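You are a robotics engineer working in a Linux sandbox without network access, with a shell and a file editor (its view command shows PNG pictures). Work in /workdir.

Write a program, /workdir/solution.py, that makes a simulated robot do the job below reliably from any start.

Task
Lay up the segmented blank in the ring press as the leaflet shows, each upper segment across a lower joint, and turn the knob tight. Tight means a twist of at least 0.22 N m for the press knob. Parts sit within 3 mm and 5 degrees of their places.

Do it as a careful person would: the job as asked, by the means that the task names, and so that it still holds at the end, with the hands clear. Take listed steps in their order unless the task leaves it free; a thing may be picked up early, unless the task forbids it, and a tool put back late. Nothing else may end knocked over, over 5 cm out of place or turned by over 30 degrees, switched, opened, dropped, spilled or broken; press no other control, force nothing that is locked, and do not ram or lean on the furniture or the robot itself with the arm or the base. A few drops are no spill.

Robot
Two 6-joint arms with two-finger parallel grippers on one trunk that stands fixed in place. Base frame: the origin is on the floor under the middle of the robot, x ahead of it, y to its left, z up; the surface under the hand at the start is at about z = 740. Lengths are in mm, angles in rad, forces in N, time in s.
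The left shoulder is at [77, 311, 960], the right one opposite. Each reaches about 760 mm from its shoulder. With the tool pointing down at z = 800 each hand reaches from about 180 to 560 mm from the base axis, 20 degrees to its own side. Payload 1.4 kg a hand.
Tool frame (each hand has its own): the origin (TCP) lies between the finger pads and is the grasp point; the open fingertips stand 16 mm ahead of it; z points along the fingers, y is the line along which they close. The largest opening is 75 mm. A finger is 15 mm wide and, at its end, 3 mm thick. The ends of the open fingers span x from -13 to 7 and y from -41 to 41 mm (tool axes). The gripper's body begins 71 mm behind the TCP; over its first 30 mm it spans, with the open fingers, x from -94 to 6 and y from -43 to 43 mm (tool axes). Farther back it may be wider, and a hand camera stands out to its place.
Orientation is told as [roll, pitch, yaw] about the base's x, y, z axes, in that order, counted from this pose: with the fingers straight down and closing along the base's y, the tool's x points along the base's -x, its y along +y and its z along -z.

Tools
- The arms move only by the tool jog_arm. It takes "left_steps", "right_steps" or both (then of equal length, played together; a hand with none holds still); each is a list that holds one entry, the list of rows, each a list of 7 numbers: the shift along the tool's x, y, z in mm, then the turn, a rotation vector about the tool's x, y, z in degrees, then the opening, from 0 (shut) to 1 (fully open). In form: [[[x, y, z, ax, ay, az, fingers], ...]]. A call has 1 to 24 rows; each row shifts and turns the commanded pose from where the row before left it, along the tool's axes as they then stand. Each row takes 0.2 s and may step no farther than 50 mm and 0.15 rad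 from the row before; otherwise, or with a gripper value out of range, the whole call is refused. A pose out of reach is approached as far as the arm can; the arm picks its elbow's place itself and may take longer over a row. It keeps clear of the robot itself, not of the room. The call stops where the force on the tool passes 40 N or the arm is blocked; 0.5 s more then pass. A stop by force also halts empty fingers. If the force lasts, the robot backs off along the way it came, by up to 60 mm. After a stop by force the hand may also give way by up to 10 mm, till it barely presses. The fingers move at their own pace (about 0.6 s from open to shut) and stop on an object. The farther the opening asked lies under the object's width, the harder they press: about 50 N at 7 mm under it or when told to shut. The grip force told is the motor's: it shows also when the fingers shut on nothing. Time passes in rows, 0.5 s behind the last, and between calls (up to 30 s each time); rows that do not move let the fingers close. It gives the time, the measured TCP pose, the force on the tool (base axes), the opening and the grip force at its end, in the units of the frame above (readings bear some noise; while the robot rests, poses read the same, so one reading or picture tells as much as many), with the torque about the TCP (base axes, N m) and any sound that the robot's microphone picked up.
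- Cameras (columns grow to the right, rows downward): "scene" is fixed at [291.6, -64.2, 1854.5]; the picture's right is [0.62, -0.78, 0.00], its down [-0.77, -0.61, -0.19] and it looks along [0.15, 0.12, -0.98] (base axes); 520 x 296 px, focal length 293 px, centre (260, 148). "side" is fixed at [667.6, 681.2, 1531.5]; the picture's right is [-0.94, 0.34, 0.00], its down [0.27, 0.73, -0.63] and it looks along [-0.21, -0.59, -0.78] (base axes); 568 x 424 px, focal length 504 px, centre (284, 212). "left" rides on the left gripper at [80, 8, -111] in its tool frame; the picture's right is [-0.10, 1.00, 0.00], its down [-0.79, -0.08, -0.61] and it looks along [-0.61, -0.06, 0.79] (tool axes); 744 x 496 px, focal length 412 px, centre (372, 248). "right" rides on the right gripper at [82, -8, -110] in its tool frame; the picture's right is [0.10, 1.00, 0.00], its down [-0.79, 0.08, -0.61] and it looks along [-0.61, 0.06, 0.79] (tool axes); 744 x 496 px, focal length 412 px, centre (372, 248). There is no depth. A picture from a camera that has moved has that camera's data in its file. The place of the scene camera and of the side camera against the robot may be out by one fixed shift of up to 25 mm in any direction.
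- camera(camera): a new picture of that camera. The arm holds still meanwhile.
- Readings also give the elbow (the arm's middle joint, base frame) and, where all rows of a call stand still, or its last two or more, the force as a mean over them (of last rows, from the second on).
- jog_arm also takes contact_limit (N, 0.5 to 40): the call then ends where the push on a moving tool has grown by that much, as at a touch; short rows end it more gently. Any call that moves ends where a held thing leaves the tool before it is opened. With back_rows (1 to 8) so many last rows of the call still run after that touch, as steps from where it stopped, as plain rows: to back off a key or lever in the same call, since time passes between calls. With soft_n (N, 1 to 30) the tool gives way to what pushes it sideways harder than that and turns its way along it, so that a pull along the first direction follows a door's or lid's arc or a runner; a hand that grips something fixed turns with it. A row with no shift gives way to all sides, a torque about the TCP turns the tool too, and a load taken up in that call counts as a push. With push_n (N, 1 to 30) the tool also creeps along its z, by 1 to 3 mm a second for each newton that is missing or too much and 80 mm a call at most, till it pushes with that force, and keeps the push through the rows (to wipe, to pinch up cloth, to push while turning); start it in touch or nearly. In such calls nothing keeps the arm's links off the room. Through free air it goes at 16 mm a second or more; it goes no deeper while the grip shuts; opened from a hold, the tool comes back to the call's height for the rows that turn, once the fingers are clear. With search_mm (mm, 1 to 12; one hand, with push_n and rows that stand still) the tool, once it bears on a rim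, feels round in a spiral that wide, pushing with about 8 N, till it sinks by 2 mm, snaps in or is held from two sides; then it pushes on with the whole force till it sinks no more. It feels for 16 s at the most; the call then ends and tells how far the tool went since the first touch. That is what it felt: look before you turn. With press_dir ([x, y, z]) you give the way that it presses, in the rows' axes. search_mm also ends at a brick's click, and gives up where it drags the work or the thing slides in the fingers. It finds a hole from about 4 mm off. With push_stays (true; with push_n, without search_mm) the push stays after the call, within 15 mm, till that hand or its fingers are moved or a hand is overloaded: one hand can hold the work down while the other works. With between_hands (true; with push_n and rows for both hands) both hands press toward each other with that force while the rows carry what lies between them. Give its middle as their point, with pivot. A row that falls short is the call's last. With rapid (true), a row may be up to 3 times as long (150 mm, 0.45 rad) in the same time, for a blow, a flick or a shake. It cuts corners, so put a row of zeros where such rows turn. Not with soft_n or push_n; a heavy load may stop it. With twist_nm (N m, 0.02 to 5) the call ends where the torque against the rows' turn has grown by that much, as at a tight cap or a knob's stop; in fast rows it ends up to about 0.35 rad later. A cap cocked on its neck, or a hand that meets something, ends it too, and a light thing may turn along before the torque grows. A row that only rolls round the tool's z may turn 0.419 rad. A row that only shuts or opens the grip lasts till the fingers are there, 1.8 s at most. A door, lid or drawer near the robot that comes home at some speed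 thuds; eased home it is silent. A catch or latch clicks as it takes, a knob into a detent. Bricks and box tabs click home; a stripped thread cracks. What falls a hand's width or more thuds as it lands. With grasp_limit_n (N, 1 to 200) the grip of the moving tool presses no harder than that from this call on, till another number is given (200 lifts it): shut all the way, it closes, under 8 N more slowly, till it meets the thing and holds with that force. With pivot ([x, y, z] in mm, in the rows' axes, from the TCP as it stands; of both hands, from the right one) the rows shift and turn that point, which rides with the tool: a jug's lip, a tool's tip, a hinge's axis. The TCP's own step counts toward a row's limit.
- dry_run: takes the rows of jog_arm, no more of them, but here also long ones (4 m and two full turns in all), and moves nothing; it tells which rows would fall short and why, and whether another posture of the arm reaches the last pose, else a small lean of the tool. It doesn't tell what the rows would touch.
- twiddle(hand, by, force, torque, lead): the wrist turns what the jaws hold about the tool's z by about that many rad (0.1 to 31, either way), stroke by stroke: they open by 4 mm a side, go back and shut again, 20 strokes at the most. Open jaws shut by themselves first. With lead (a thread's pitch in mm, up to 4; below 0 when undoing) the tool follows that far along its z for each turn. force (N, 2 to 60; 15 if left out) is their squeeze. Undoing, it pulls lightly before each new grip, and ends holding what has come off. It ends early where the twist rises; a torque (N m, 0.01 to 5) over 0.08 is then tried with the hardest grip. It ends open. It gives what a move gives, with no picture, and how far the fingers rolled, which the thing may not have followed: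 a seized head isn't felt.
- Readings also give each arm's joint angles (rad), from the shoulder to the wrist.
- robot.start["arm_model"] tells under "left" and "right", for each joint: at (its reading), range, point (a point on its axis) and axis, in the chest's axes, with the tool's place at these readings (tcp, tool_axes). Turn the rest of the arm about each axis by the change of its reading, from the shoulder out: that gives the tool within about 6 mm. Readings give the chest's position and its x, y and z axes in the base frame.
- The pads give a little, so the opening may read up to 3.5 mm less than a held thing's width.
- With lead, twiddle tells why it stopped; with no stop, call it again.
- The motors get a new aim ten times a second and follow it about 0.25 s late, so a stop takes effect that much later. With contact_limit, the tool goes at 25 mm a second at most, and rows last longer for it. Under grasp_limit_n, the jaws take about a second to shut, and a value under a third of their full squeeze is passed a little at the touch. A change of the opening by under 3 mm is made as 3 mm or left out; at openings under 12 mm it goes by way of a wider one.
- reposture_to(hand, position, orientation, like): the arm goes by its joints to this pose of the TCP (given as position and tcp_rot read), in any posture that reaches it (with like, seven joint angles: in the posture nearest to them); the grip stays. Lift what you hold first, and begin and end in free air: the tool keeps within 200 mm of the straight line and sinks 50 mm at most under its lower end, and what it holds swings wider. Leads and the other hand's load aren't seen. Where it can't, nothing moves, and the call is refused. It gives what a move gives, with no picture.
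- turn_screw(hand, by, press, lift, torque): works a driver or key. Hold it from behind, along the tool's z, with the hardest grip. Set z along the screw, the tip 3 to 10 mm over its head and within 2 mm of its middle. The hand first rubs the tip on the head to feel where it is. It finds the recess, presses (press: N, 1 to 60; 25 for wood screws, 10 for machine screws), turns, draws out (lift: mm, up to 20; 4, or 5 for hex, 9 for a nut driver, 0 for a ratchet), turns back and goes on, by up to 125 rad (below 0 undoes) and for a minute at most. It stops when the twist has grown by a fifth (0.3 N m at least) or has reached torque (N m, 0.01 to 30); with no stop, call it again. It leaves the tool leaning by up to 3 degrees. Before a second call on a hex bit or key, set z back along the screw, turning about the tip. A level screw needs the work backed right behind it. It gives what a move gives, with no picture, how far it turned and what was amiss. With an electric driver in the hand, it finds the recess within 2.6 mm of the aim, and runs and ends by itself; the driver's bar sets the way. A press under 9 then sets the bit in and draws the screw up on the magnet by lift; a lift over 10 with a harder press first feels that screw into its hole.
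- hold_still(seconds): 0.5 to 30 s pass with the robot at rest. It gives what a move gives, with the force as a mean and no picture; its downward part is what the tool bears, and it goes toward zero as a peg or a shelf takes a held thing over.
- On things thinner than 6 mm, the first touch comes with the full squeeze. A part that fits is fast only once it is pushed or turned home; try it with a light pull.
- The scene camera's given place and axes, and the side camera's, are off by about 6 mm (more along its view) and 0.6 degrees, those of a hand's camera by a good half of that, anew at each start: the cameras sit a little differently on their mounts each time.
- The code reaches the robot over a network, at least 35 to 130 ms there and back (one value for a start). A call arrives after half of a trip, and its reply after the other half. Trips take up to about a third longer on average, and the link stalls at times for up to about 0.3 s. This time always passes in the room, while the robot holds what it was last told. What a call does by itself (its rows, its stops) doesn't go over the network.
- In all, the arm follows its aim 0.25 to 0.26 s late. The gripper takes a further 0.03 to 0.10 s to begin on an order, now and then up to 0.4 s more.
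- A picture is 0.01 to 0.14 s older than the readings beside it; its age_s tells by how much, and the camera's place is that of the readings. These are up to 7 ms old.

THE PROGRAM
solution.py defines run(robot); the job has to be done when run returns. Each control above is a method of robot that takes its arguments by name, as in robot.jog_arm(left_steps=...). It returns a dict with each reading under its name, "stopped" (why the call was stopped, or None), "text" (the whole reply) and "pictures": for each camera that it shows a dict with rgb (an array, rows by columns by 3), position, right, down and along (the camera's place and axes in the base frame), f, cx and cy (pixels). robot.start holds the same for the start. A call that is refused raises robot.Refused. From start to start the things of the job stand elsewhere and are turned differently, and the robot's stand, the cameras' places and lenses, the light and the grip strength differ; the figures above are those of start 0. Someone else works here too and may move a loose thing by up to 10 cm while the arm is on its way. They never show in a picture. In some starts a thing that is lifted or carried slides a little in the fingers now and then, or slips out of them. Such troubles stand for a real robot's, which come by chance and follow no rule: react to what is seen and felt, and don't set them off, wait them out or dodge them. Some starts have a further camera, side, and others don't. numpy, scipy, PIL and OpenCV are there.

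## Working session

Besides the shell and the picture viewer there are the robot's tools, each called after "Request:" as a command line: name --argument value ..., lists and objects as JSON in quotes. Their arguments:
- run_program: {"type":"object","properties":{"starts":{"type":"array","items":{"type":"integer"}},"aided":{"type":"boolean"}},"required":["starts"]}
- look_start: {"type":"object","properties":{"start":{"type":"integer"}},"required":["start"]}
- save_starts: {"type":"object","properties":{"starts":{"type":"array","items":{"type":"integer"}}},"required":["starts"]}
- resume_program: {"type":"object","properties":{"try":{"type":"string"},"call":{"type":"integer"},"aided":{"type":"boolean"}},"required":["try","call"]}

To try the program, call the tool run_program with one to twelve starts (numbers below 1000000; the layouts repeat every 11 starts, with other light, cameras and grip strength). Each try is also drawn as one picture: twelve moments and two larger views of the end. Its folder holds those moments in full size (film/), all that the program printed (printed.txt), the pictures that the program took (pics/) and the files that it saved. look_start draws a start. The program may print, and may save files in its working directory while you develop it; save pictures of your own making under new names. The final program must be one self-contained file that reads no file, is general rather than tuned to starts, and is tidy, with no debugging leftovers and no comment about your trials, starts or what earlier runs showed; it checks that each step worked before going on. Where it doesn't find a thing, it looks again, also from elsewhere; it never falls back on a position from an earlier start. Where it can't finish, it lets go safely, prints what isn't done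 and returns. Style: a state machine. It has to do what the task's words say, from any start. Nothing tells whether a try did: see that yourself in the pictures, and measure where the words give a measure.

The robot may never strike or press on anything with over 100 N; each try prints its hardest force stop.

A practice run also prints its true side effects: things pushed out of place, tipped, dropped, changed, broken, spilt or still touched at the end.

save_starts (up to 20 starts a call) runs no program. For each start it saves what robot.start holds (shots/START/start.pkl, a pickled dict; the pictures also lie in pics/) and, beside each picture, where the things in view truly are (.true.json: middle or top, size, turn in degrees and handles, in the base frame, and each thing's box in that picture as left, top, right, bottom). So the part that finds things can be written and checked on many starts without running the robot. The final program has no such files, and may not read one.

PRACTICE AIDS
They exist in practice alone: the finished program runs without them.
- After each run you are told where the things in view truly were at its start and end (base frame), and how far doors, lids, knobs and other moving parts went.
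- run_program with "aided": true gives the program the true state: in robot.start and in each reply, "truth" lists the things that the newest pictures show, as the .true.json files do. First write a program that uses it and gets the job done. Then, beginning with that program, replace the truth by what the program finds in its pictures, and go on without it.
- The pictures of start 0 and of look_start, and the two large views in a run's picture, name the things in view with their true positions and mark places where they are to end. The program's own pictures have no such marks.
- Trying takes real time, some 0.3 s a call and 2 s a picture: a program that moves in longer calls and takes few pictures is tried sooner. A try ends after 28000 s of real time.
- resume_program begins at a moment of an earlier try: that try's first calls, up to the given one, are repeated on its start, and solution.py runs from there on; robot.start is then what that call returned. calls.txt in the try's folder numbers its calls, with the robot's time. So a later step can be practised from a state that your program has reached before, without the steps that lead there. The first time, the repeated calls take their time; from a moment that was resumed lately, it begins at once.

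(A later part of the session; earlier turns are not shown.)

```bash
cd /workdir && cat src/job.py src/arm.py
```

```text
# --------------------------------------------------------------------------- the job

class Job:
    """The state machine: each state does its part and returns the next state, or None at the end."""
    MOST_STATES, MOST_FAILURES, MOST_SEARCHES = 500, 12, 27

    def __init__(self, worker):
        self.worker, self.scene = worker, worker.scene
        self.planner = Planner(self.scene)
        self.transfer, self.press_goal = None, None
        self.inspected, self.tight, self.undone = set(), False, "the work took too many steps"
        self.calibrations = self.searches = self.troubles_in_a_row = 0
        self.spot = np.array([570, 0, MAT_Z])

    def run(self, state):
        for _ in range(self.MOST_STATES):
            if state is None:
                break
            try:
                LOG("state", state.__name__)
                state = state()
                self.troubles_in_a_row = 0
            except Trouble as trouble:
                LOG("TROUBLE", trouble)
                self.troubles_in_a_row += 1
                state = self.recover if self.troubles_in_a_row < 6 else self.give_up(trouble)
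            if STOP(self): break  # dev
        self.finish()

    def give_up(self, why):
        self.undone = why

    def calibrate(self):
        self.calibrations += 1
        if self.worker.calibrate() or self.calibrations > 3:
            return self.survey if self.scene.press is not None else self.give_up("the press was not found")
        return self.calibrate

    def survey(self):
        self.worker.survey()
        LOG("FOUND", len(self.scene.things), [k.name for k in self.scene.missing()])
        return self.choose

    def search(self):
        """Looks on the press, or where the table has been seen least."""
        self.searches += 1
        if self.searches % 3 == 0:
            self.worker.look_over_press(self.scene.arms[self.searches % 2])
        else:
            self.worker.look_over(self.scene.least_seen(self.spot), vary=1.0)
        LOG("SEARCH", [k.name for k in self.scene.missing()])
        return self.choose

    def choose(self):
        """Decides what has to be done next."""
        save(self.worker, self)  # dev
        scene, planner = self.scene, self.planner
        self.transfer, seats = None, scene.next_seats()
        if not seats:
            return self.tighten
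        for thing in [scene.press, *scene.things]:
            if thing.failures > self.MOST_FAILURES:
                return self.give_up(f"the {thing.kind.name} could not be handled")
        kind = seats[0].kind
        things = [t for t in scene.loose if t.kind is kind]
        if not scene.missing():
            self.searches = 0
        elif self.searches < (self.MOST_SEARCHES // 3 if things else self.MOST_SEARCHES):
            return self.search
        if not things:
            return self.give_up(f"no further {kind.name} was found")
        if scene.strays:
            stray = max(scene.strays, key=lambda t: t.p[2] - 5 * t.failures)
            return self.bring([stray], scene.seats_for(stray, seats))
        if kind in (MAPLE, PADAUK, TOP_PLATE) and kind not in self.inspected and not any(t.kind is kind for t in scene.laid):
            return self.inspect
        if self.press_goal is None and planner.press_ease(scene.press.T[None])[0] < 15 - 2 * scene.press.failures:
            self.press_goal = planner.working_pose()
        if self.press_goal is not None:
            blockers = planner.blockers(self.press_goal)
            return self.shift_aside(blockers[0]) if blockers else self.draw_press
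        for thing in scene.loose:
            if thing.failures < self.MOST_FAILURES / 2 and (not thing.upright or planner.handiness(thing) < 0.3):
                return self.shift_aside(thing)
        return self.bring(things, seats)

    def bring(self, things, seats):
        """Has one of the things laid in one of the seats, or else put where it can be taken from."""
        ready = [t for t in things if seats and t.kind is seats[0].kind and t.upright]
        self.transfer = self.planner.direct(ready, seats) if ready else None
        if self.transfer is not None:
            return self.pick
        return self.shift_aside(min(things, key=lambda t: norm(t.p - self.scene.press.p) + 100 * t.failures))

    def staging(self, thing, begun=None):
        scene = self.scene
        seats = next(step for step in [scene.next_seats(), *map(scene.open_seats, LEAFLET)] if step and step[0].kind is thing.kind)
        return self.planner.staging(thing, seats, scene.press.T if self.press_goal is None else self.press_goal, begun)

    def shift_aside(self, thing):
        """Has the thing put on a free spot, or raked if it cannot be grasped."""
        thing.failures += 0.5
        self.transfer = self.staging(thing)
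        if self.transfer is not None:
            return self.pick
        self.transfer, self.spot = Transfer(thing), thing.p
        if thing in self.scene.strays and self.scene.press.failures < self.MOST_FAILURES / 3:
            self.scene.press.failures += 1
            raise Trouble(f"the {thing.kind.name} on the press cannot be grasped")
        return self.rake

    def pick(self):
        transfer = self.transfer
        self.spot = transfer.thing.p
        LOG("pick", transfer.thing.kind.name[:3], transfer.thing.p.round(), transfer.arm.name, transfer.grasp, transfer.seat and SEATS.index(transfer.seat))
        self.worker.pick(transfer.arm, transfer.thing, transfer.grasp)
        if transfer.seat is None:
            return self.put_down
        return {TOP_PLATE: self.lay_plate, STAR_KNOB: self.start_knob}.get(transfer.thing.kind, self.lay_segment)

    def put_down(self):
        transfer = self.transfer
        self.spot, goal = transfer.T[:3, 3], transfer.T @ transfer.grasps.T[transfer.grasp]
        if transfer.T[2, 2] > 0.8:
            self.worker.put_down(transfer.arm, goal, transfer.T @ transfer.in_stance)
        else:
            self.worker.tip_over(transfer.arm, goal, transfer.T[:3, 2])
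            self.worker.look_over(self.spot, 40)
            LOG("TIPPED", *[(t.p - self.spot, round(tilt_of(t.T) / DEG)) for t in self.scene.loose if norm(t.p - self.spot) < 60])
        LOG("STAGED", transfer.thing.kind.name[:3], transfer.thing.p.round())
        return self.choose

    def lay_segment(self):
        self.inspected.clear()
        self.spot = self.scene.press.p
        self.worker.lay_segment(self.transfer.arm, self.transfer.seat)
        return self.choose

    def inspect(self):
        if self.worker.inspect(max(t.seat.layer for t in self.scene.laid)):
            self.inspected.add(self.scene.next_seats()[0].kind)
        return self.choose

    def lay_plate(self):
        arm, seat = self.transfer.arm, self.transfer.seat
        self.spot = self.scene.press.p
        self.worker.lay_plate(arm, seat, self.planner.best_turn(arm, seat))
        return self.choose

    def start_knob(self):
        arm, seat = self.transfer.arm, self.transfer.seat
        start, length, _ = self.planner.swing(arm, inv(arm.in_hand), seat.travel + 22)
        if not length:
            raise Trouble("the knob is held in a way that does not reach the rod")
        self.spot = self.scene.press.p
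        self.worker.start_knob(arm, seat, start, length)
        return self.choose

    def tighten(self):
        knob = self.scene.the(STAR_KNOB)
        self.transfer, self.spot = Transfer(knob), self.scene.press.p
        arm, G, start, length = self.planner.knob_stroke()
        if not length or knob.failures > self.MOST_FAILURES:
            return self.give_up("the knob could not be turned")
        self.tight = self.worker.tighten(arm, G, start, length)
        LOG("TIGHT", self.tight)
        PROBE(self, arm, G, start)  # dev
        return None if self.tight else self.give_up("the knob does not get tight")

    def rake(self):
        thing = self.transfer.thing
        plan = self.planner.rake(thing)
        if plan is None:
            raise Trouble(f"the {thing.kind.name} is out of reach")
        before = thing.p  # dev
        LOG("RAKE", thing.kind.name[:3], thing.p.round(), round(tilt_of(thing.T) / DEG), plan[0].name, plan[2][:2].round(), round(tilt_of(plan[1]) / DEG))
        self.worker.rake(thing, *plan)
        self.worker.look_over(thing.p, 30, vary=0.5)
        LOG("  NOW", *[(t.p - before, round(tilt_of(t.T) / DEG)) for t in self.scene.loose if t.kind is thing.kind and norm(t.p - thing.p) < 80])
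        return self.choose

    def draw_press(self):
        self.transfer, self.press_goal = self.planner.rod_grasp(self.press_goal), None
        self.spot = self.scene.press.p
        self.scene.press.failures += 1
        if self.transfer is None:
            raise Trouble("the press is out of reach")
        self.worker.draw_press(self.transfer.arm, self.transfer.grasp, self.transfer.T)
        return self.choose

    def recover(self):
        """After any trouble: frees the hands and looks again at the press and at the place of the trouble."""
        scene, worker, transfer = self.scene, self.worker, self.transfer
        if scene.press is None:
            return self.calibrate
        if transfer is not None:
            transfer.thing.failures += 1
        for arm in scene.arms:
            if arm.held is not None and arm.width < 12:
                LOG("LOST", arm.held.kind.name)
                scene.forget([arm.held])
                self.spot, arm.held = arm.T[:3, 3] * (1, 1, 0) + MAT_Z * UP, None
                scene.unseen[:] = 1.0
            worker.clear(arm)
        if transfer is not None and transfer.arm is not None and transfer.arm.held is not None:
            if self.staging(transfer.thing, transfer) is None:
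                return self.give_up(f"there is no room to put the {transfer.thing.kind.name} down")
            return self.put_back
        return self.look_again

    def put_back(self):
        self.put_down()
        return self.look_again

    def look_again(self):
        scene = self.scene
        self.transfer, self.searches = None, 0
        self.inspected.clear()
        scene.forget(scene.strays)
        if norm((self.spot - scene.press.p)[:2]) > 90:
            self.worker.look_over(self.spot, 35, vary=1.0)
        self.worker.look_over_press(scene.arms[self.worker.random.integers(2)])
        return self.choose

    def finish(self):
        """Takes the hands away, empty, and tells what is not done."""
        for arm in self.scene.arms:
            try:
                self.worker.clear(arm)
                if arm.held is not None:
                    self.worker.set_aside(arm)
                self.worker.park(arm)
            except Trouble as trouble:
                print(f"The {arm.name} hand is not clear: {trouble}.")
        if not self.tight:
            left = [seat.kind.name for step in LEAFLET for seat in self.scene.open_seats(step)]
            print(f"Not done: {self.undone}. Not laid: {', '.join(left) or 'nothing'}. The knob is not known to be tight.")


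# --------------------------------------------------------------------------- arms

class Trouble(Exception):
    """A step did not go as planned; the job looks again and goes on."""


class Stopped(Trouble):
    """The robot ended a move early."""


def camera_pose(picture):
    R = np.c_[picture["right"], picture["down"], picture["along"]]
    return pose(rot(rotvec(R)), picture["position"])


class Arm:
    """One arm with its hand. Poses are true ones: the readings put right by the calibrated errors."""
    MOUNTS = {"left": ((-28.45, -31.38, 91.77), (80.5, 7.9, -110.2)),
              "right": ((-30.59, -27.73, 81.12), (80.5, -7.9, -110.2))}
    OPEN = 75.0
    # What the readings miss: six joint offsets and the wrist's sag (degrees), and the shift of the arm's base (mm).
    USUAL_ERRORS = np.array([0, 0, 0, 0, 0, -1.0, 0.9, 0, 0, 0])
    ERROR_SPREAD = np.array([0.5, 1.4, 1.2, 2.0, 1.3, 2.2, 0.4, 6.0, 1.6, 1.0])
    # Per joint: the lead that overcomes friction in a steady move, and the threshold, gain
    # and scatter of its answer to a pulse of one row.
    LEAD = np.array([0.33, 1.35, 0.8, 0.7, 0.55, 0.55]) * DEG
    THRESHOLD = np.array([[0.88, 2.55, 1.4, 1.05, 1.1, 0.87], [0.85, 2.12, 0.95, 0.95, 1.1, 0.87]]) * DEG
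    GAIN = np.array([0.62, 0.62, 0.7, 0.52, 0.48, 0.52])
    SCATTER = np.array([0.1, 0.2, 0.24, 0.17, 0.09, 0.09]) * DEG
    SUBSETS = np.array(list(itertools.product((0.0, 1.0), repeat=6)))[1:]

    def __init__(self, robot, name):
        self.robot, self.name = robot, name
        self.side = 1 if name == "left" else -1
        self.told, self.kin = Kinematics(self.side), Kinematics(self.side)
        turn, place = self.MOUNTS[name]
        self.nominal_mount = self.mount = pose(rot(np.array(turn) * DEG), place)
        self.set_errors(self.USUAL_ERRORS)
        self.held, self.in_hand = None, None
        self.lead = np.array([self.LEAD, self.LEAD])
        self.threshold = self.THRESHOLD.copy()
        self.read(robot.start)
        self.command, self.opening = self.reading, self.OPEN
        self.told_mount = inv(self.reading) @ camera_pose(robot.start["pictures"][name])

    def set_errors(self, errors):
        self.errors = errors
        self.kin.base = self.told.base + errors[7:]

    def bend(self, q):
        """How far the true joints are ahead of their readings."""
        return (self.errors[:6] + np.sin(q[..., 1:4].sum(-1))[..., None] * self.errors[6] * np.eye(6)[3]) * DEG

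    def ease(self, q):
        return np.minimum(self.kin.ease(q), self.kin.ease(q - self.bend(q)))

    @property
    def q(self):
        return self.joints + self.bend(self.joints)

    @property
    def T(self):
        return self.kin.forward(self.q)

    def read(self, reply):
        roll, pitch, yaw = reply[self.name + "_tcp_rot"]
        R = about(2, yaw) @ about(1, pitch) @ about(0, roll) @ TOOL_DOWN
        self.width = reply[self.name + "_grip_width"]
        self.moment = np.array(reply[self.name + "_moment"])
        self.angles = list(reply[self.name + "_joint angles"])
        self.locate(pose(R, reply[self.name + "_position"]), self.told.from_reading(self.angles))

    def locate(self, reading, q):
        """Finds the joints, near q, that go with a reading of the tool's pose."""
        weights = np.repeat([0.009, 1.5], 3)
        A = np.r_[self.told.jacobian(q) * weights[:, None], np.eye(6)]
        b = np.r_[self.twist(self.told.forward(q), reading) * weights, np.zeros(6)]
        self.reading, self.joints = reading, q + np.linalg.lstsq(A, b, rcond=None)[0]

    def picture(self):
        picture = self.robot.camera(camera=self.name)["pictures"][self.name]
        self.locate(camera_pose(picture) @ inv(self.told_mount), self.joints)
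        return picture

    @staticmethod
    def twist(T, goal):
        return np.r_[goal[:3, 3] - T[:3, 3], rotvec(goal[:3, :3] @ T[:3, :3].T)]

    def play(self, aims, opening=None, **options):
        """Sends the joint aims, one a row, with one opening or one for each; raises Stopped if the robot stops early."""
        openings = np.clip(np.broadcast_to(self.opening if opening is None else opening, len(aims)), 0.0, self.OPEN)
        stretch = 3.0 if options.get("rapid") else 1.0
        aims, rows = np.array(aims), []
        aims = aims - self.bend(aims - self.bend(aims))
        for goal, self.opening in zip(self.told.forward(np.clip(aims, self.told.LOW, self.told.HIGH)), openings.tolist()):
            whole = difference(self.command, goal)
            parts = int(max(norm(whole[:3]) / 49.0, norm(whole[3:]) / 0.148) / stretch) + 1
            for left in range(parts, 0, -1):
                step = difference(self.command, goal) / left
                rows.append([*step[:3].tolist(), *(step[3:] / DEG).tolist(), self.opening / self.OPEN])
                self.command = nudged(self.command, step)
        for i in range(0, len(rows), 24):
            reply = self.robot.jog_arm(**{self.name + "_steps": [rows[i:i + 24]]}, **options)
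            self.read(reply)
            if reply["stopped"]:
                self.command = self.reading
                if "now the measured one" not in reply["stopped"]:
                    self.regain()
                raise Stopped(f"the {self.name} arm stopped: {reply['stopped']}")

    def regain(self):
        """Makes the present pose the commanded one; the robot changes its command at stops and at its limits."""
        reading = self.reading
        angles = Rotation.from_matrix(reading[:3, :3] @ TOOL_DOWN).as_euler("xyz")
        with contextlib.suppress(self.robot.Refused):
            self.read(self.robot.reposture_to(hand=self.name, position=reading[:3, 3].tolist(),
                                              orientation=angles.tolist(), like=self.angles))
            self.command = reading

    def grip(self, opening):
        """Sets the fingers to the opening (mm) with the arm at rest."""
        self.play([self.q] * 3, opening)

    def paced(self, knots, step):
        """Joints for the rows of a move through the knots that starts and ends gently, step mm a row at most."""
        fine = np.concatenate([np.linspace(a, b, 8, endpoint=False) for a, b in zip(knots, knots[1:])] + [knots[-1:]])
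        T = self.kin.forward(fine)
        lengths = np.maximum(norm(np.diff(T[:, :3, 3], axis=0)), 330 * np.abs(np.diff(fine, axis=0)).max(1))
        travelled = np.r_[0, np.cumsum(lengths + 1e-6)]
        n = int(travelled[-1] / step + 2.5)
        pace = np.minimum(np.minimum(np.arange(n) + 1, n - np.arange(n)) * 0.4, 1.0)
        at = np.cumsum(pace) / pace.sum() * travelled[-1]
        return np.stack([np.interp(at, travelled, column) for column in fine.T], 1)

    def follow(self, waypoints, step=40.0, opening=None, corners=False, **options):
        """Moves through the joint waypoints, slowly if they are corners, leading each joint by its friction."""
        knots = np.array([self.q, *waypoints])
        legs = [leg for leg in zip(knots, knots[1:]) if corners and np.abs(leg[1] - leg[0]).max() > 0.3 * DEG]
        path = np.concatenate([self.paced(np.array(leg), step) for leg in legs or [knots]])
        moves = np.diff(path, axis=0, prepend=[self.q])
        ways = np.sign(moves) * (np.abs(moves) > 0.03 * DEG) * (np.ptp(knots, axis=0) > 0.2 * DEG)
        aims = path + ways * np.where(ways > 0, self.lead[1], self.lead[0])
        self.play([*aims, aims[-1], aims[-1], path[-1]], opening, **options)
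        for j in np.flatnonzero(np.abs(moves[-3:].sum(0)) * np.abs(ways[-1]) > 1.0 * DEG):
            way = int(ways[-1, j] > 0)
            learnt = self.lead[way, j] + 0.25 * (path[-1, j] - self.q[j]) * ways[-1, j]
            self.lead[way, j] = np.clip(learnt, 0.3 * self.LEAD[j], 1.8 * self.LEAD[j])

    def trace(self, poses, step=10.0, **options):
        """Moves the tool through the poses."""
        qs = self.kin.inverse(np.array(poses))
        if self.ease(qs).min() < 0.5:
            raise Trouble(f"the {self.name} arm does not reach that far")
        self.follow(qs, step, **options)

    def line(self, goal, step=10.0):
        """Moves the tool straight to the pose."""
        start = self.T
        whole = difference(start, goal)
        n = int(norm(whole[:3]) / 15) + 1
        self.trace([nudged(start, whole * i / n) for i in range(1, n + 1)], step)

    def weights(self, axes, slack, landing=False):
        """Turns a twist into multiples of the slack (mm, degrees) along and about the axes.

        For a landing, what counts is the twist that is left once the shoulder alone has put the height right.
        """
        shear = np.eye(6)
        if landing:
            arc = self.kin.jacobian(self.q)[:, 1]
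            shear[:, 2] = np.where(shear[:, 2], 1.0, -arc / arc[2])
        return np.kron(np.eye(2), axes.T) @ shear / (np.array(slack) * np.repeat([1.0, DEG], 3))[:, None]

    def settle(self, goal, weights, tries=3):
        """Taps the joints towards the goal till the weighted miss is small."""
        for _ in range(tries):
            miss = weights @ self.twist(self.T, goal)
            if np.abs(miss).max() < 1.0:
                return
            self.tap(self.best_steps(miss, weights @ self.kin.jacobian(self.q)))

    def shoulder_step(self, rise):
        """The step of the shoulder alone that raises the tool by that much."""
        return np.eye(6)[1] * rise / self.kin.jacobian(self.q)[2, 1]

    def above(self, goal, height):
        """The pose from which the shoulder alone lowers the tool to the goal."""
        q = self.kin.inverse(goal) + self.shoulder_step(height)
        if self.ease(q) < 0.5:
            raise Trouble(f"the {self.name} arm does not reach that far")
        return self.kin.forward(q)

    def land(self, level, tries=4):
        """Lowers the tool gently, by the shoulder alone, to the level or onto what is there."""
        for more in range(tries):
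            height = self.T[2, 3] - level
            if height < 0.6:
                return
            self.tap(self.shoulder_step(-min(height, 4.5) - 0.8 - 0.5 * more), learn=False)

    def best_steps(self, miss, J):
        """Joint steps that leave the least miss, given that every joint that moves adds scatter."""
        effect = (J * J).sum(0)
        A = J * self.SUBSETS[:, None, :]
        At = np.swapaxes(A, 1, 2)
        steps = np.linalg.solve(At @ A + np.diag(0.02 * effect), (At @ miss)[..., None])[..., 0]
        scatter = self.SUBSETS * self.SCATTER ** 2 + 0.02 * steps ** 2
        left = miss - steps @ J.T
        return steps[(norm(left) ** 2 + scatter @ effect + 10.0 * (np.abs(left).max(1) > 0.8)).argmin()]

    def tap(self, steps, learn=True):
        """Moves joints by small steps: a pulse for the finest ones, a held lead for the others."""
        before, ways, joints = self.q, np.sign(steps), np.arange(6)
        up = (steps > 0).astype(int)
        held = np.abs(steps) > 0.8 * DEG
        pulse = ways * (self.threshold[up, joints] + np.abs(steps) / self.GAIN)
        lead = np.where(held, steps + ways * self.lead[up, joints], 0.0)
        aims = [lead] * (3 * held.any()) + [np.where(held, lead, pulse), steps]
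        self.play(before + np.array(aims), rapid=True)
        gone = (self.q - before) * ways
        for j in np.flatnonzero((ways != 0) & ~held & learn):
            short = (abs(steps[j]) - gone[j]) / self.GAIN[j]
            learnt = self.threshold[up[j], j] + 0.45 * short
            self.threshold[up[j], j] = np.clip(learnt, 0.4 * self.THRESHOLD[0, j], 1.8 * self.THRESHOLD[0, j])
```

```bash
cd /workdir && sed -n 294,357p src/skills.py && cat src/choose.py
```

```text
            miss = difference(scene.press.T, goal)
            LOG("DRAWN", miss)
            if norm(miss[:2]) < 6 and abs(miss[5]) < 3 * DEG:
                break
            hold = inv(scene.press.T) @ arm.T
            aim = nudged(goal, 0.3 * miss * [1, 1, 0, 0, 0, 1])
        arm.grip(30.0)
        self.refit(scene.look(arm), scene.press, 8)
        self.withdraw(arm)


# --------------------------------------------------------------------------- building up in the press

class Worker(Handler):
    """Lays the parts in the press and turns the knob."""
    TWIST, MOST_STROKES = 0.3, 36

    def tool_for(self, arm, T):
        """The pose of the tool that puts the held thing at the pose T in the press's frame."""
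        return self.scene.press.T @ T @ inv(arm.in_hand)

    def sight_over_press(self, arm, reach=6):
        """Finds the held thing and the press in one picture of the hand's own camera."""
        view = self.scene.look(arm)
        self.sight_held(arm, view)
        self.refit(view, self.scene.press, reach)

    def hold_at(self, arm, T, slack, sight, height=0.0, looks=5):
        """Brings the held thing by sight to a pose in the press's frame, or to a height from which to land there."""
        scene = self.scene
        for left in range(looks, -1, -1):
            sight(arm)
            goal, weights = arm.above(self.tool_for(arm, T), height), arm.weights((scene.press.T @ T)[:3, :3], slack, height > 0)
            misses = weights @ arm.twist(arm.T, goal)
            LOG("hold", difference(scene.press.T @ T, arm.held.T), misses.round(1).tolist())
            if np.abs(misses).max() < 1.15 or not left:
                return
            if (goal - arm.T)[2, 3] > 1.4 * slack[2]:
                arm.line(lifted(goal, 2), 7)
            arm.settle(goal, weights)

    def touch_down(self, arm, T):
        """Sets the held segment down on the lower ring near the pose T, again if it is off along the ring."""
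        for attempt in range(3):
            if attempt:
                arm.line(lifted(arm.T, 7), 5)
            self.hold_at(arm, T, (0.6, 1.5, 2.0, 2.0, 1.5, 1.8), self.sight_over_press, 5.5)
            arm.land(self.tool_for(arm, T)[2, 3])
            self.sight_over_press(arm)
            miss = difference(self.scene.press.T @ T, arm.held.T)
            LOG("landed", miss)
            if abs(miss[0]) < 1.0 + 0.4 * attempt and abs(miss[1]) < 3.0 and miss[2] < 2.4:
                return

    def draw_in(self, arm, T):
        """Closes the fingers once more on the segment they have let go, which draws it in to the pose T."""
        scene = self.scene
        for left in range(4, -1, -1):
            goal = lifted(self.tool_for(arm, T), 1.5)
            weights = arm.weights((scene.press.T @ T)[:3, :3], (2.0, 0.5, 2.5, 2.5, 4.0, 1.1))
            LOG("draw in", (weights @ arm.twist(arm.T, goal)).round(1).tolist())
            if np.abs(weights @ arm.twist(arm.T, goal)).max() < 1.15 or not left:
                break
            arm.settle(goal, weights)


# --------------------------------------------------------------------------- choosing how to do a step

def best_checked(scores, check, most=400):
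    """The index of the best score, and that score, once each is multiplied by its costly check."""
    best = (None, 0.0)
    for i in np.argsort(-scores, axis=None)[:most]:
        if scores.flat[i] <= best[1]:
            break
        index = np.unravel_index(i, scores.shape)
        best = max(best, (index, scores.flat[i] * check(*index)), key=lambda entry: entry[1])
    return best


class Transfer:
    """A thing to be taken by an arm with one of its grasps, and either its seat or its stance on the table."""

    def __init__(self, thing, arm=None, grasp=None, seat=None, T=None):
        self.thing, self.arm, self.grasp, self.seat, self.T = thing, arm, grasp, seat, T
        self.grasps, self.in_stance = thing.grasps, thing.in_stance


class Planner:
    """Finds arms, grasps and places that are within reach and clear of everything."""
    LEAST = 0.22

    def __init__(self, scene):
        self.scene, self.arms = scene, scene.arms
        self.random = np.random.default_rng(0)

    def whim(self, thing, shape):
        """Factors for scores that bring other ways to the fore once a thing has given trouble."""
        return 1 - min(0.15 * thing.failures, 0.6) * self.random.random(shape)

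    def press_room(self, arm, press, layers=4):
        """The room around the press and its lowest layers, were it to stand at that pose."""
        scene = self.scene
        around = [(PRESS.solids, press, 0)] + [(t.shape.solids, press @ t.seat.T, 0) for t in scene.laid if t.seat.layer < layers]
        return Room(scene, arm, [scene.press, *(t for t in scene.things if norm(t.p - press[:3, 3]) < 125 or t.seat)], around)

    def seat_ratings(self, arm, seat, press):
        """For each grasp, how well the arm lays a part with it, the press standing at that pose."""
        room, grasps = self.press_room(arm, press), seat.kind.grasps
        if seat.kind.shape is not SEGMENT:
            rating = np.minimum(room.rate(press @ seat.T, grasps), room.reach(press @ seat.near(up=seat.travel) @ grasps.T))
            return np.tile(rating.reshape(-1, len(TILTS)).max(0), len(rating) // len(TILTS))
        tools = press @ np.array([seat.near(out=out, up=3) for out in (6, 0)])[:, None] @ grasps.T
        rating = np.minimum(room.rate(press @ seat.near(up=3), grasps), room.reach(tools[0]))
        rating[(grasps.width != WIDE) & bool(seat.layer)] = 0.0
        for g in np.flatnonzero(rating):
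            rating[g] = min(rating[g], *(room.space(T, grasps.width[g]) for T in tools[:1 + seat.layer, g]))
        return rating

    def ways_to_lay(self, seats, press):
        """The ratings by arm, seat and grasp; for the upper ring, which needs a fine hand, only the better ones count."""
        ratings = np.array([[self.seat_ratings(arm, seat, press) for seat in seats] for arm in self.arms])
        return ratings * (ratings >= 0.72 * ratings.max((0, 2), keepdims=True)) if seats[0].layer == 1 else ratings

    def direct(self, things, seats):
        """The easiest transfer of one of the things straight to one of the seats, or None."""
        grasps = seats[0].kind.grasps
        puts = self.ways_to_lay(seats, self.scene.press.T)
        picks = np.array([[Room(self.scene, arm).rate(t.stance, grasps) for t in things] for arm in self.arms])
        both = np.minimum(puts[:, None], picks[:, :, None])
        merits = np.array([grasps.merit * self.whim(t, len(grasps.T)) / (1 + t.failures) for t in things])
        scores = np.where(both > self.LEAST, both * merits[:, None], 0.0)
        a, t, s, g = np.unravel_index(scores.argmax(), scores.shape)
        return Transfer(things[t], self.arms[a], g, seat=seats[s]) if scores.any() else None

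    def best_turn(self, arm, seat):
        """The turn (degrees) of a round part about the rod with which the arm that holds it works best."""
        turns = np.arange(0, 360, 5)
        room, press = Room(self.scene, arm), self.scene.press.T
        tools = np.array([press @ turned(seat.near(up=up), turns) @ inv(arm.in_hand) for up in (0, seat.travel + LIFT)])
        scores = arm.ease(arm.kin.inverse(tools)).min(0) - 0.1 * np.abs(arm.kin.inverse(tools[0])[:, 4]) / DEG
        index, _ = best_checked(np.nan_to_num(scores), lambda n: room.space(tools[0, n], arm.width + SPARE))
        if index is None:
            raise Trouble(f"the {seat.kind.name} is held in a way that does not reach the rod")
        return turns[index]

    def swing(self, arm, G, highest):
        """The range of turns (degrees, clockwise) for a stroke at the knob with the tool at G in its frame, and its ease."""
        seat, turns = LEAFLET[-1][0], np.arange(0, 360, 5)
        tools = np.array([self.scene.press.T @ turned(seat.near(up=up), turns) @ G for up in (0, highest)])
        ease = arm.ease(arm.kin.inverse(tools)).min(0)
        ease[self.press_room(arm, self.scene.press.T, 3).clearance(tools[0], KNOB_OPENING) < 2] = 0.0
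        for length in (120, 90, 60, 40):
            worst = np.min([np.roll(ease, k) for k in range(length // 5 + 1)], 0)
            if worst.max() > 10:
                return turns[worst.argmax()], length, worst.max()
        return 0, 0, 0.0

    def knob_stroke(self):
        """The arm, the tool's pose in the knob's frame, and the start and length of the best stroke."""
        strokes = [(arm, G, *self.swing(arm, G, LIFT)) for arm in self.arms for G in KNOB_GRASPS.T[:len(TILTS)]]
        return max(strokes, key=lambda s: s[3] + min(s[4], 22) - tilt_of(s[1]) / DEG / 4)[:4]

    def free_spots(self, thing, press):
        """Flat places with room for the thing and for fingers around it."""
        scene, radius = self.scene, thing.shape.radius
        spots = np.mgrid[300:650:22, -350:351:28, 0:1].reshape(3, -1).T + [0, scene.home[1, 3], 0]
        free = scene.on_mat(spots, radius + 6)
        if thing.kind.material != "pale":
            free |= ~scene.on_mat(spots, -radius - 14)
        keep_off = [(T[:3, 3], 125) for T in (scene.press.T, press)]
        for centre, room in keep_off + [(t.p, t.shape.radius + 12) for t in scene.loose if t is not thing]:
            free &= norm((spots - centre)[:, :2]) > radius + room
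        return spots[free] + np.outer(scene.ground(spots[free]), UP)

    @staticmethod
    def put_manner(transfer, way):
        """The stance in which a thing is put on the ground, level or rolled either way, and its pose once it is let go."""
        def grounded(T, own):
            return lifted(T, -apply(T @ own, transfer.thing.shape.corners)[:, 2].min())

        rest = pose(about(0, way * 90 * DEG)) @ transfer.in_stance
        rest = rest @ pose(about(1, math.pi * (rest[2, 2] < -0.8)))
        return grounded(pose(about(0, way * 57 * DEG)), transfer.in_stance), grounded(rest, np.eye(4))

    def staging(self, thing, seats, press, begun=None):
        """A transfer of the thing to a free spot from where it gets to one of the seats, or None.

        With a transfer that is begun, its arm and grasp are kept.
        """
        scene, transfer = self.scene, begun or Transfer(thing)
        grasps, flat = transfer.grasps, thing.kind.grasps
        places = pose(about(2, np.arange(0, 360, 15) * DEG)[:, None], self.free_spots(thing, press)).reshape(-1, 4, 4)
        manners = [self.put_manner(transfer, way) for way in ((0, 1, -1) if grasps is EDGEWISE_GRASPS else (0,))]
        poses, rests = (np.concatenate([places @ manner[i] for manner in manners]) for i in (0, 1))
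        rooms = [Room(scene, arm, [thing], [(FULL_PRESS, press, 0)]) for arm in self.arms]
        firsts, onward = [], []
        for room in rooms:
            if begun is None:
                picks = Room(scene, room.arm).rate(thing.stance, grasps) * grasps.merit * self.whim(thing, len(grasps.T))
                firsts += [(room, g, picks[g]) for g in np.argsort(-picks)[:4] if picks[g] > 0.08]
            elif begun.arm is room.arm:
                firsts += [(room, begun.grasp, 1.0)]
        if not firsts or not len(poses):
            return None
        for room, puts in zip(rooms, self.ways_to_lay(seats, press).max(1) * flat.merit):
            onward += [(room, g, np.minimum(room.reach(rests @ flat.T[g]), puts[g])) for g in np.argsort(-puts)[:10]]
        onward_ratings = np.array([step[2] for step in onward]) * (rests[:, 2, 2] > 0.8)
        nearness = 1 - norm(poses[:, :3, 3] - thing.p) / 2500 - norm(poses[:, :3, 3] - press[:3, 3]) / 2500
        scores = np.array([room.reach(poses @ grasps.T[g]) * rating for room, g, rating in firsts]) * nearness
        scores *= (0.03 + 0.1 * (rests[:, 2, 2] > 0.8) + onward_ratings.max(0)) * self.whim(thing, len(poses))

        def check(i, n):
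            room, g, _ = firsts[i]
            space = room.space(poses[n] @ grasps.T[g], grasps.width[g] + (SPARE if poses[n, 2, 2] > 0.8 else TIPPING_SPARE - 2))
            room, g, ratings = onward[onward_ratings[:, n].argmax()]
            return min(space, room.space(rests[n] @ flat.T[g], flat.opening[g])) if ratings[n] and space else space

        index, _ = best_checked(scores, check)
        if index is None:
            return None
        room, transfer.grasp, _ = firsts[index[0]]
        transfer.arm, transfer.seat, transfer.T = room.arm, None, poses[index[1]]
        return transfer

    def handiness(self, thing, pull=(0, 0, 0)):
        """How well the thing, shifted by the pull, could be taken once the press is full."""
        grasps, best = thing.grasps, 0.0
        tools = shift(pull) @ thing.stance @ grasps.T
        for arm in self.arms:
            room = Room(self.scene, arm, [thing], [(FULL_PRESS, self.scene.press.T, 0)])
            best = max(best, best_checked(room.reach(tools), lambda g: room.space(tools[g], grasps.opening[g]))[1])
        return best

    def press_ease(self, poses):
        """For each pose of the press, how easily (degrees from the joints' limits) the hardest open seat is reached."""
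        scene, grasps = self.scene, SEGMENT_GRASPS
        worst = np.full(len(poses), 30.0)
        for seat in scene.open_seats(sum(LEAFLET[:5], [])):
            best = np.full(len(poses), -30.0)
            for arm in self.arms:
                room = Room(scene, arm, scene.things)
                tools = seat.near(out=4, up=3) @ grasps.T
                usable = (grasps.width == WIDE) | (seat is LEAFLET[0][0])
                usable[usable] = [room.space(scene.press.T @ tools[g], grasps.opening[g]) > 0.6 for g in np.flatnonzero(usable)]
                eases = [arm.ease(arm.kin.inverse(lifted(poses[:, None] @ tools[usable], up))) for up in (0, LIFT)]
                best = np.maximum(best, np.minimum(*eases).max(1, initial=-30.0))
            worst = np.minimum(worst, best)
        return worst

    def working_pose(self):
        """Where the press should stand: with every seat in easy reach, and not far from where it is."""
        scene = self.scene
        steps = np.concatenate([circle(length, 24, 0) for length in (30, 45, 60, 72, 85, 100, 130, 170)])
        turns = np.array([0, -7, 7, -14, 14])
        poses = pose(about(2, yaw_of(scene.given) + turns * DEG)[:, None], scene.press.p + steps).reshape(-1, 4, 4)
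        effort = np.repeat(np.abs(turns), len(steps)) / 3.5 + np.tile(norm(steps), len(turns)) / 12
        fit = scene.on_mat(poses[:, :3, 3], 62)
        poses, effort = poses[fit], effort[fit]
        ease = np.minimum(*(self.press_ease(turned(poses, turn)) for turn in (-3, 3)))
        return poses[(np.minimum(ease, 22) - effort - [0.7 * len(self.blockers(T)) for T in poses]).argmax()]

    def blockers(self, goal):
        """The loose things in the way of the press to the goal."""
        path = np.linspace(self.scene.press.p[:2], goal[:2, 3], 5)
        gaps = [norm(apply(t.T, t.shape.corners)[:, None, :2] - path).min(0) for t in self.scene.loose]
        return [t for t, gap in zip(self.scene.loose, gaps) if gap.min() < min(106, gap[0] - 1)]

    def rod_grasp(self, goal):
        """The transfer with which the press is best drawn to the goal, or None."""
        scene, grasps = self.scene, ROD_GRASPS
        rooms = [Room(scene, arm) for arm in self.arms]
        ahead = [Room(scene, arm, [scene.press, *scene.laid]) for arm in self.arms]
        scores = np.array([np.minimum(room.reach(scene.press.T @ grasps.T), room.reach(goal @ grasps.T)) for room in rooms])
        index, _ = best_checked(scores * grasps.merit * self.whim(scene.press, scores.shape), lambda a, g: min(
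            rooms[a].space(scene.press.T @ grasps.T[g], 30.0), ahead[a].space(goal @ grasps.T[g], 30.0)))
        return index and Transfer(scene.press, self.arms[index[0]], index[1], T=goal)

    def pulls(self, thing):
        """Shifts that would make the thing handier, with their gains."""
        scene = self.scene
        pulls = np.concatenate([circle(length, 16, 0) for length in (30, 50, 75)])
        farness = np.min([norm((thing.p + pulls - arm.kin.base)[:, :2]) for arm in self.arms], 0)
        gains = np.array([self.handiness(thing, pull) for pull in pulls])
        gains += 0.4 * np.clip((farness.max() - farness) / 150, 0, 1) ** 2 + 0.02
        gains *= np.where(scene.on_mat(thing.p + pulls, 12) == scene.on_mat(thing.p), 1.0, 0.4)
        room, outline = Room(scene, self.arms[0], [thing]), at_height(apply(thing.T, thing.shape.dots), MAT_Z + 8)
        for i, pull in enumerate(pulls):
            gaps = room.gaps(outline + np.linspace(0.2 * pull, 1.1 * pull, 6)[:, None])
            gains[i] *= np.clip(gaps.min() / 5, 0.05, 1) * (1 - norm(pull) / 300) * scene.on_table(thing.p + 1.3 * pull)
        return pulls, gains * self.whim(thing, len(gains))

    def rake(self, thing):
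        """An arm, a pose of its shut fingers behind the thing's top and their stroke from there; or None."""
        scene, dots = self.scene, apply(thing.T, thing.shape.dots)
        top = dots[dots[:, 2] > dots[:, 2].max() - 12]
        level, middle = top[:, 2].max(), apply(thing.T, thing.shape.middle * UP)
        manners = np.array(list(itertools.product((0, -20, 20, -40, 40), (0, 20, 35, 45, 52, 58, 63),
                                                  (0, -45, 45, -90, 90, -105, 105))))
        backs = np.array([4, 9, 15, 22])
        pulls, gains = self.pulls(thing)
        best = (0.0,)
        for arm in self.arms:
            line = math.degrees(math.atan2(*(middle - arm.kin.base)[1::-1]))
            hands = np.array([tool_pose((0, 0, 0), line + turn, tilt, spin) for turn, tilt, spin in manners])
            lowest = apply(hands, [(x, y, 16) for x in (-6.5, 6.5) for y in (-3, 3)])[..., 2].min(1)
            touch = apply(hands, [(0, 0, 16)])[:, 0]
            touch = touch - hands[:, :3, 2] * np.maximum((touch[:, 2] - lowest - 7) / hands[:, 2, 2], 0)[:, None]
            hands = shift(np.c_[middle[:2] - touch[:, :2], level - 11 - lowest]) @ hands
            with_it, without = Room(scene, arm), Room(scene, arm, [thing])
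            for i in np.argsort(-gains)[:10]:
                way = unit(pulls[i])
                behind = ((middle - top) @ way).max()
                starts = shift(-np.outer(behind + 3 + backs, way))[:, None] @ hands
                ends = shift(pulls[i] - (behind + 5) * way) @ hands
                scores = np.minimum(with_it.reach(starts), without.reach(ends)) * (1 - manners[:, 1] / 250) * gains[i]
                scores *= (1 - backs[:, None] / 100) * self.whim(thing, scores.shape)
                index, score = best_checked(np.where(scores > best[0], scores, 0.0), lambda b, n: min(
                    with_it.space(starts[b, n], 0.0, 4.0), without.space(ends[n], 0.0, 4.0),
                    without.space((starts[b, n] + ends[n]) / 2, 0.0, 4.0)), 250)
                if score > best[0]:
                    best = (score, arm, starts[index], (ends[index[1]] - starts[index])[:3, 3])
        return best[1:] or None
```

```bash
cd /workdir && cat src/plan.py src/grasp.py
```

```text
# --------------------------------------------------------------------------- free room and ways through it

# Furniture: the robot's own bench in the base frame; mat, leaflet stand, boards and cloth around the press's home.
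BENCH = box((-150, 190), (-430, 430), (700, 895))
SURROUNDINGS = [box((-MAT_HALF[0], MAT_HALF[0]), (-MAT_HALF[1], MAT_HALF[1]), (-30, 0)),
                Solid([(x, y, z) for y in (-340, 340) for x, z in ((182, -9), (380, 270), (380, -9))]),
                box((-60, 300), (462, 700), (-30, 16)), box((-60, 300), (-700, -462), (-30, 16)),
                box((-290, -60), (-700, -490), (-30, 45))]


def hand_dots(side):
    """Points over the hand with the fingers shut, the room each needs, and the way each moves as they open."""
    parts = [(s, 13.0, 5.0, 0) for s in PALM] + [(s, 13.0, 3.0, 0) for s in CAMERA[side]]
    for way, (tip, root) in FINGERS.items():
        parts += [(tip, 4.5, 0.0, way), (root, 8.0, 1.5, way)]
    dots = [s.surface(spacing) for s, spacing, _, _ in parts]
    room, ways = (np.concatenate([np.full(len(d), part[i]) for d, part in zip(dots, parts)]) for i in (2, 3))
    return np.concatenate(dots), room, np.outer(ways, (0, 0.5, 0))


HAND_DOTS = {side: hand_dots(side) for side in (1, -1)}
FAR, LIFT = 28.0, 32.0


class Room:
    """The obstacles as they stand, for asking how near a hand comes to them."""

    def __init__(self, scene, arm, left_out=(), added=()):
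        self.arm = arm
        bodies = scene.bodies(arm.held, *left_out) + list(added) + [([BENCH], np.eye(4), 0)]
        bodies += [([s], scene.home, 0) for s in SURROUNDINGS]
        self.solids = [(s, inv(T)) for solids, T, _ in bodies for s in solids]
        corners = [apply(T, s.corners) for solids, T, _ in bodies for s in solids]
        self.low = np.array([c.min(0) for c in corners]) - FAR
        self.high = np.array([c.max(0) for c in corners]) + FAR

    def gaps(self, pts):
        """The distance of each point from the nearest obstacle, up to FAR."""
        flat = pts.reshape(-1, 3)
        out = np.minimum(flat[:, 2] - TABLE_Z, FAR)
        x, y, z = flat.T.copy()
        for i in np.flatnonzero(((self.low < flat.max(0)) & (self.high > flat.min(0))).all(1)):
            (solid, back), low, high = self.solids[i], self.low[i], self.high[i]
            near = np.flatnonzero((z < high[2]) & (y > low[1]) & (y < high[1]) & (x > low[0]) & (x < high[0]))
            if len(near):
                out[near] = np.minimum(out[near], solid.distance(apply(back, flat[near])))
        return out.reshape(pts.shape[:-1])

    def clearance(self, T, width, load=None):
        """The room to spare around the hand, and the points it carries, at each pose of a stack."""
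        dots, room, ways = HAND_DOTS[self.arm.side]
        dots = dots + ways * width
        if load is not None:
            dots, room = np.r_[dots, load], np.r_[room, np.zeros(len(load))]
        return np.concatenate([(self.gaps(apply(T[i:i + 100], dots)) - room).min(-1) for i in range(0, len(T), 100)])

    def reach(self, T):
        """How well the arm reaches the poses and the air above them: 0 for not at all, 1 for easily."""
        ease = np.minimum(*(self.arm.ease(self.arm.kin.inverse(lifted(T, height))) for height in (0, LIFT)))
        return np.clip((ease - 3) / 17, 0, 1)

    def space(self, T, opening, enough=2.2):
        """How freely the open hand comes down to the pose: 0 for not at all, 1 for easily."""
        return np.clip(self.clearance(np.array([lifted(T, height) for height in (0, LIFT / 2, LIFT)]), opening).min() / enough, 0, 1)

    def rate(self, T, grasps):
        """For each grasp, how well it takes a thing at the pose."""
        tools = T @ grasps.T
        rating = self.reach(tools)
        for i in np.flatnonzero(rating):
            rating[i] = min(rating[i], self.space(tools[i], grasps.opening[i]))
        return rating

    def raised(self, q, height):
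        """The joints for the same pose higher up, and drawn in where it would be out of reach."""
        kin = self.arm.kin
        inward = -np.array([math.cos(q[0]), math.sin(q[0]), 0.0])
        qs = kin.inverse(shift(height * UP + np.outer(np.arange(0, 90, 6), inward)) @ kin.forward(q))
        fit = self.arm.ease(qs) > min(self.arm.ease(q), 6.0) - 1.0
        return qs[fit.argmax()] if fit.any() else q - [0, height / 500, 0, 0, 0, 0]

    def way(self, goal, width, load=None):
        """Joint waypoints to the goal: the lowest way that keeps well clear of everything."""
        kin, start = self.arm.kin, self.arm.q
        heights = kin.forward(np.array([start, goal]))[:, 2, 3]
        spare = self.clearance(kin.forward(np.array([start, goal])), width, load)
        best = (-math.inf,)
        for level in (0, *(heights.min() + np.array([15, 30, 50, 75, 105, 140, 190]))):
            lifts = np.maximum(level - heights, 0)
            knots = np.array([start, self.raised(start, lifts[0]), self.raised(goal, lifts[1]), goal])
            counts = (4, int(np.abs(knots[2] - knots[1]).max() / (1.5 * DEG)) + 2, 4)
            T = kin.forward(np.concatenate([np.linspace(a, b, k) for a, b, k in zip(knots, knots[1:], counts)]))
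            away, clearance = norm(T[:, None, :3, 3] - T[[0, -1], :3, 3]), self.clearance(T, width, load)
            needed = np.minimum((spare - 1.5 + 0.1 * away).min(1), 12.0)
            wanted = np.minimum((spare - 1.5 + 0.5 * away).min(1), 20.0)
            safety, comfort = (clearance - needed).min(), (clearance - wanted)[4:-4].min()
            best = max(best, (2 * min(safety, 0) + min(comfort, 0), safety, knots[1:]), key=lambda entry: entry[0])
            if best[0] >= 0:
                break
        if best[1] < -6:
            raise Trouble(f"no free way for the {self.arm.name} arm")
        return best[2]

    def way_out(self, width):
        """Joint waypoints straight up to where the fingers may open or shut."""
        for height in range(int(LIFT), 130, 10):
            qs = np.array([self.raised(self.arm.q, h) for h in (height / 3, height)])
            if self.clearance(self.arm.kin.forward(qs[1:]), 0.0)[0] > 9 and self.clearance(self.arm.kin.forward(qs[1:]), width)[0] > 5:
                break
        return qs

    def viewpoint(self, spot, distance, turn, steepest, spin, opening):
        """Joints with which the camera looks down on the spot from that far, or None; turn is off the arm's line."""
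        arm = self.arm
        heading = math.degrees(math.atan2(*(spot - arm.kin.base)[1::-1])) + turn
        R = np.array([tool_pose((0, 0, 0), heading, slant - 27, spin) for slant in range(steepest, 76, 5)])
        aim = arm.mount[:3, 3] + distance * (arm.mount[:3, :3] @ unit((0, -0.12 if opening else -0.19, 1)))
        T = shift(spot) @ R @ shift(-aim)
        qs = arm.kin.inverse(T)
        fit = (arm.ease(qs) > 9) & (self.clearance(T, max(arm.width, opening)) > 14)
        return qs[fit.argmax()] if fit.any() else None


# --------------------------------------------------------------------------- ways to hold things

SPARE, TIPPING_SPARE, KNOB_OPENING = 16.0, 8.0, 64.0
TILTS = (-30, -20, -10, 0, 10, 20, 27, 33, 39, 45)


class Grasps:
    """Tool poses in a thing's frame, each with the thing's width between the fingers and a merit.

    A hold is (centre, height of the fingertips, heading, width, merit); the tool may be tilted in each.
    """

    def __init__(self, holds):
        entries = [(self.tool_at(centre, tips, heading, tilt), width, merit - abs(tilt - 15) / 150)
                   for centre, tips, heading, width, merit in holds for tilt in TILTS]
        self.T, self.width, self.merit = (np.array(column) for column in zip(*entries))
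        self.opening = self.width + SPARE

    @staticmethod
    def tool_at(centre, tips, heading, tilt):
        T = tool_pose((0, 0, 0), heading, tilt)
        pad, corners = apply(T, (0, 0, 9)), apply(T, [(-6.5, 0, 16), (6.5, 0, 16)])
        return shift((centre[0] - pad[0], centre[1] - pad[1], tips - corners[:, 2].min())) @ T


SEGMENT_GRASPS = Grasps([((0, 0), -3, heading, WIDE, 1.0) for heading in (0, 180)] +
                        [((-3.95 * end, 4.43), -3, heading * end, 50.0, 0.7) for end in (1, -1) for heading in (67.5, -112.5)])
EDGEWISE_GRASPS = Grasps([((0, 0), tips, heading, THICK, 0.8 + tips / 20) for tips in (1, 4) for heading in (0, 180)])
PLATE_GRASPS = Grasps([((0, 0), 15, heading, 35.6, 1.0) for heading in range(0, 360, 15)])
KNOB_GRASPS = Grasps([((0, 0), 7.3, heading, 36.5, 1.0) for heading in range(0, 360, 60)] +
                     [((0, 0), 9.3, heading, 42.0, 0.5) for heading in range(30, 360, 60)])
ROD_GRASPS = Grasps([((0, 0), tips, heading, 8.0, 1 - tips / 200) for tips in (24, 42, 64) for heading in range(0, 360, 20)])
```

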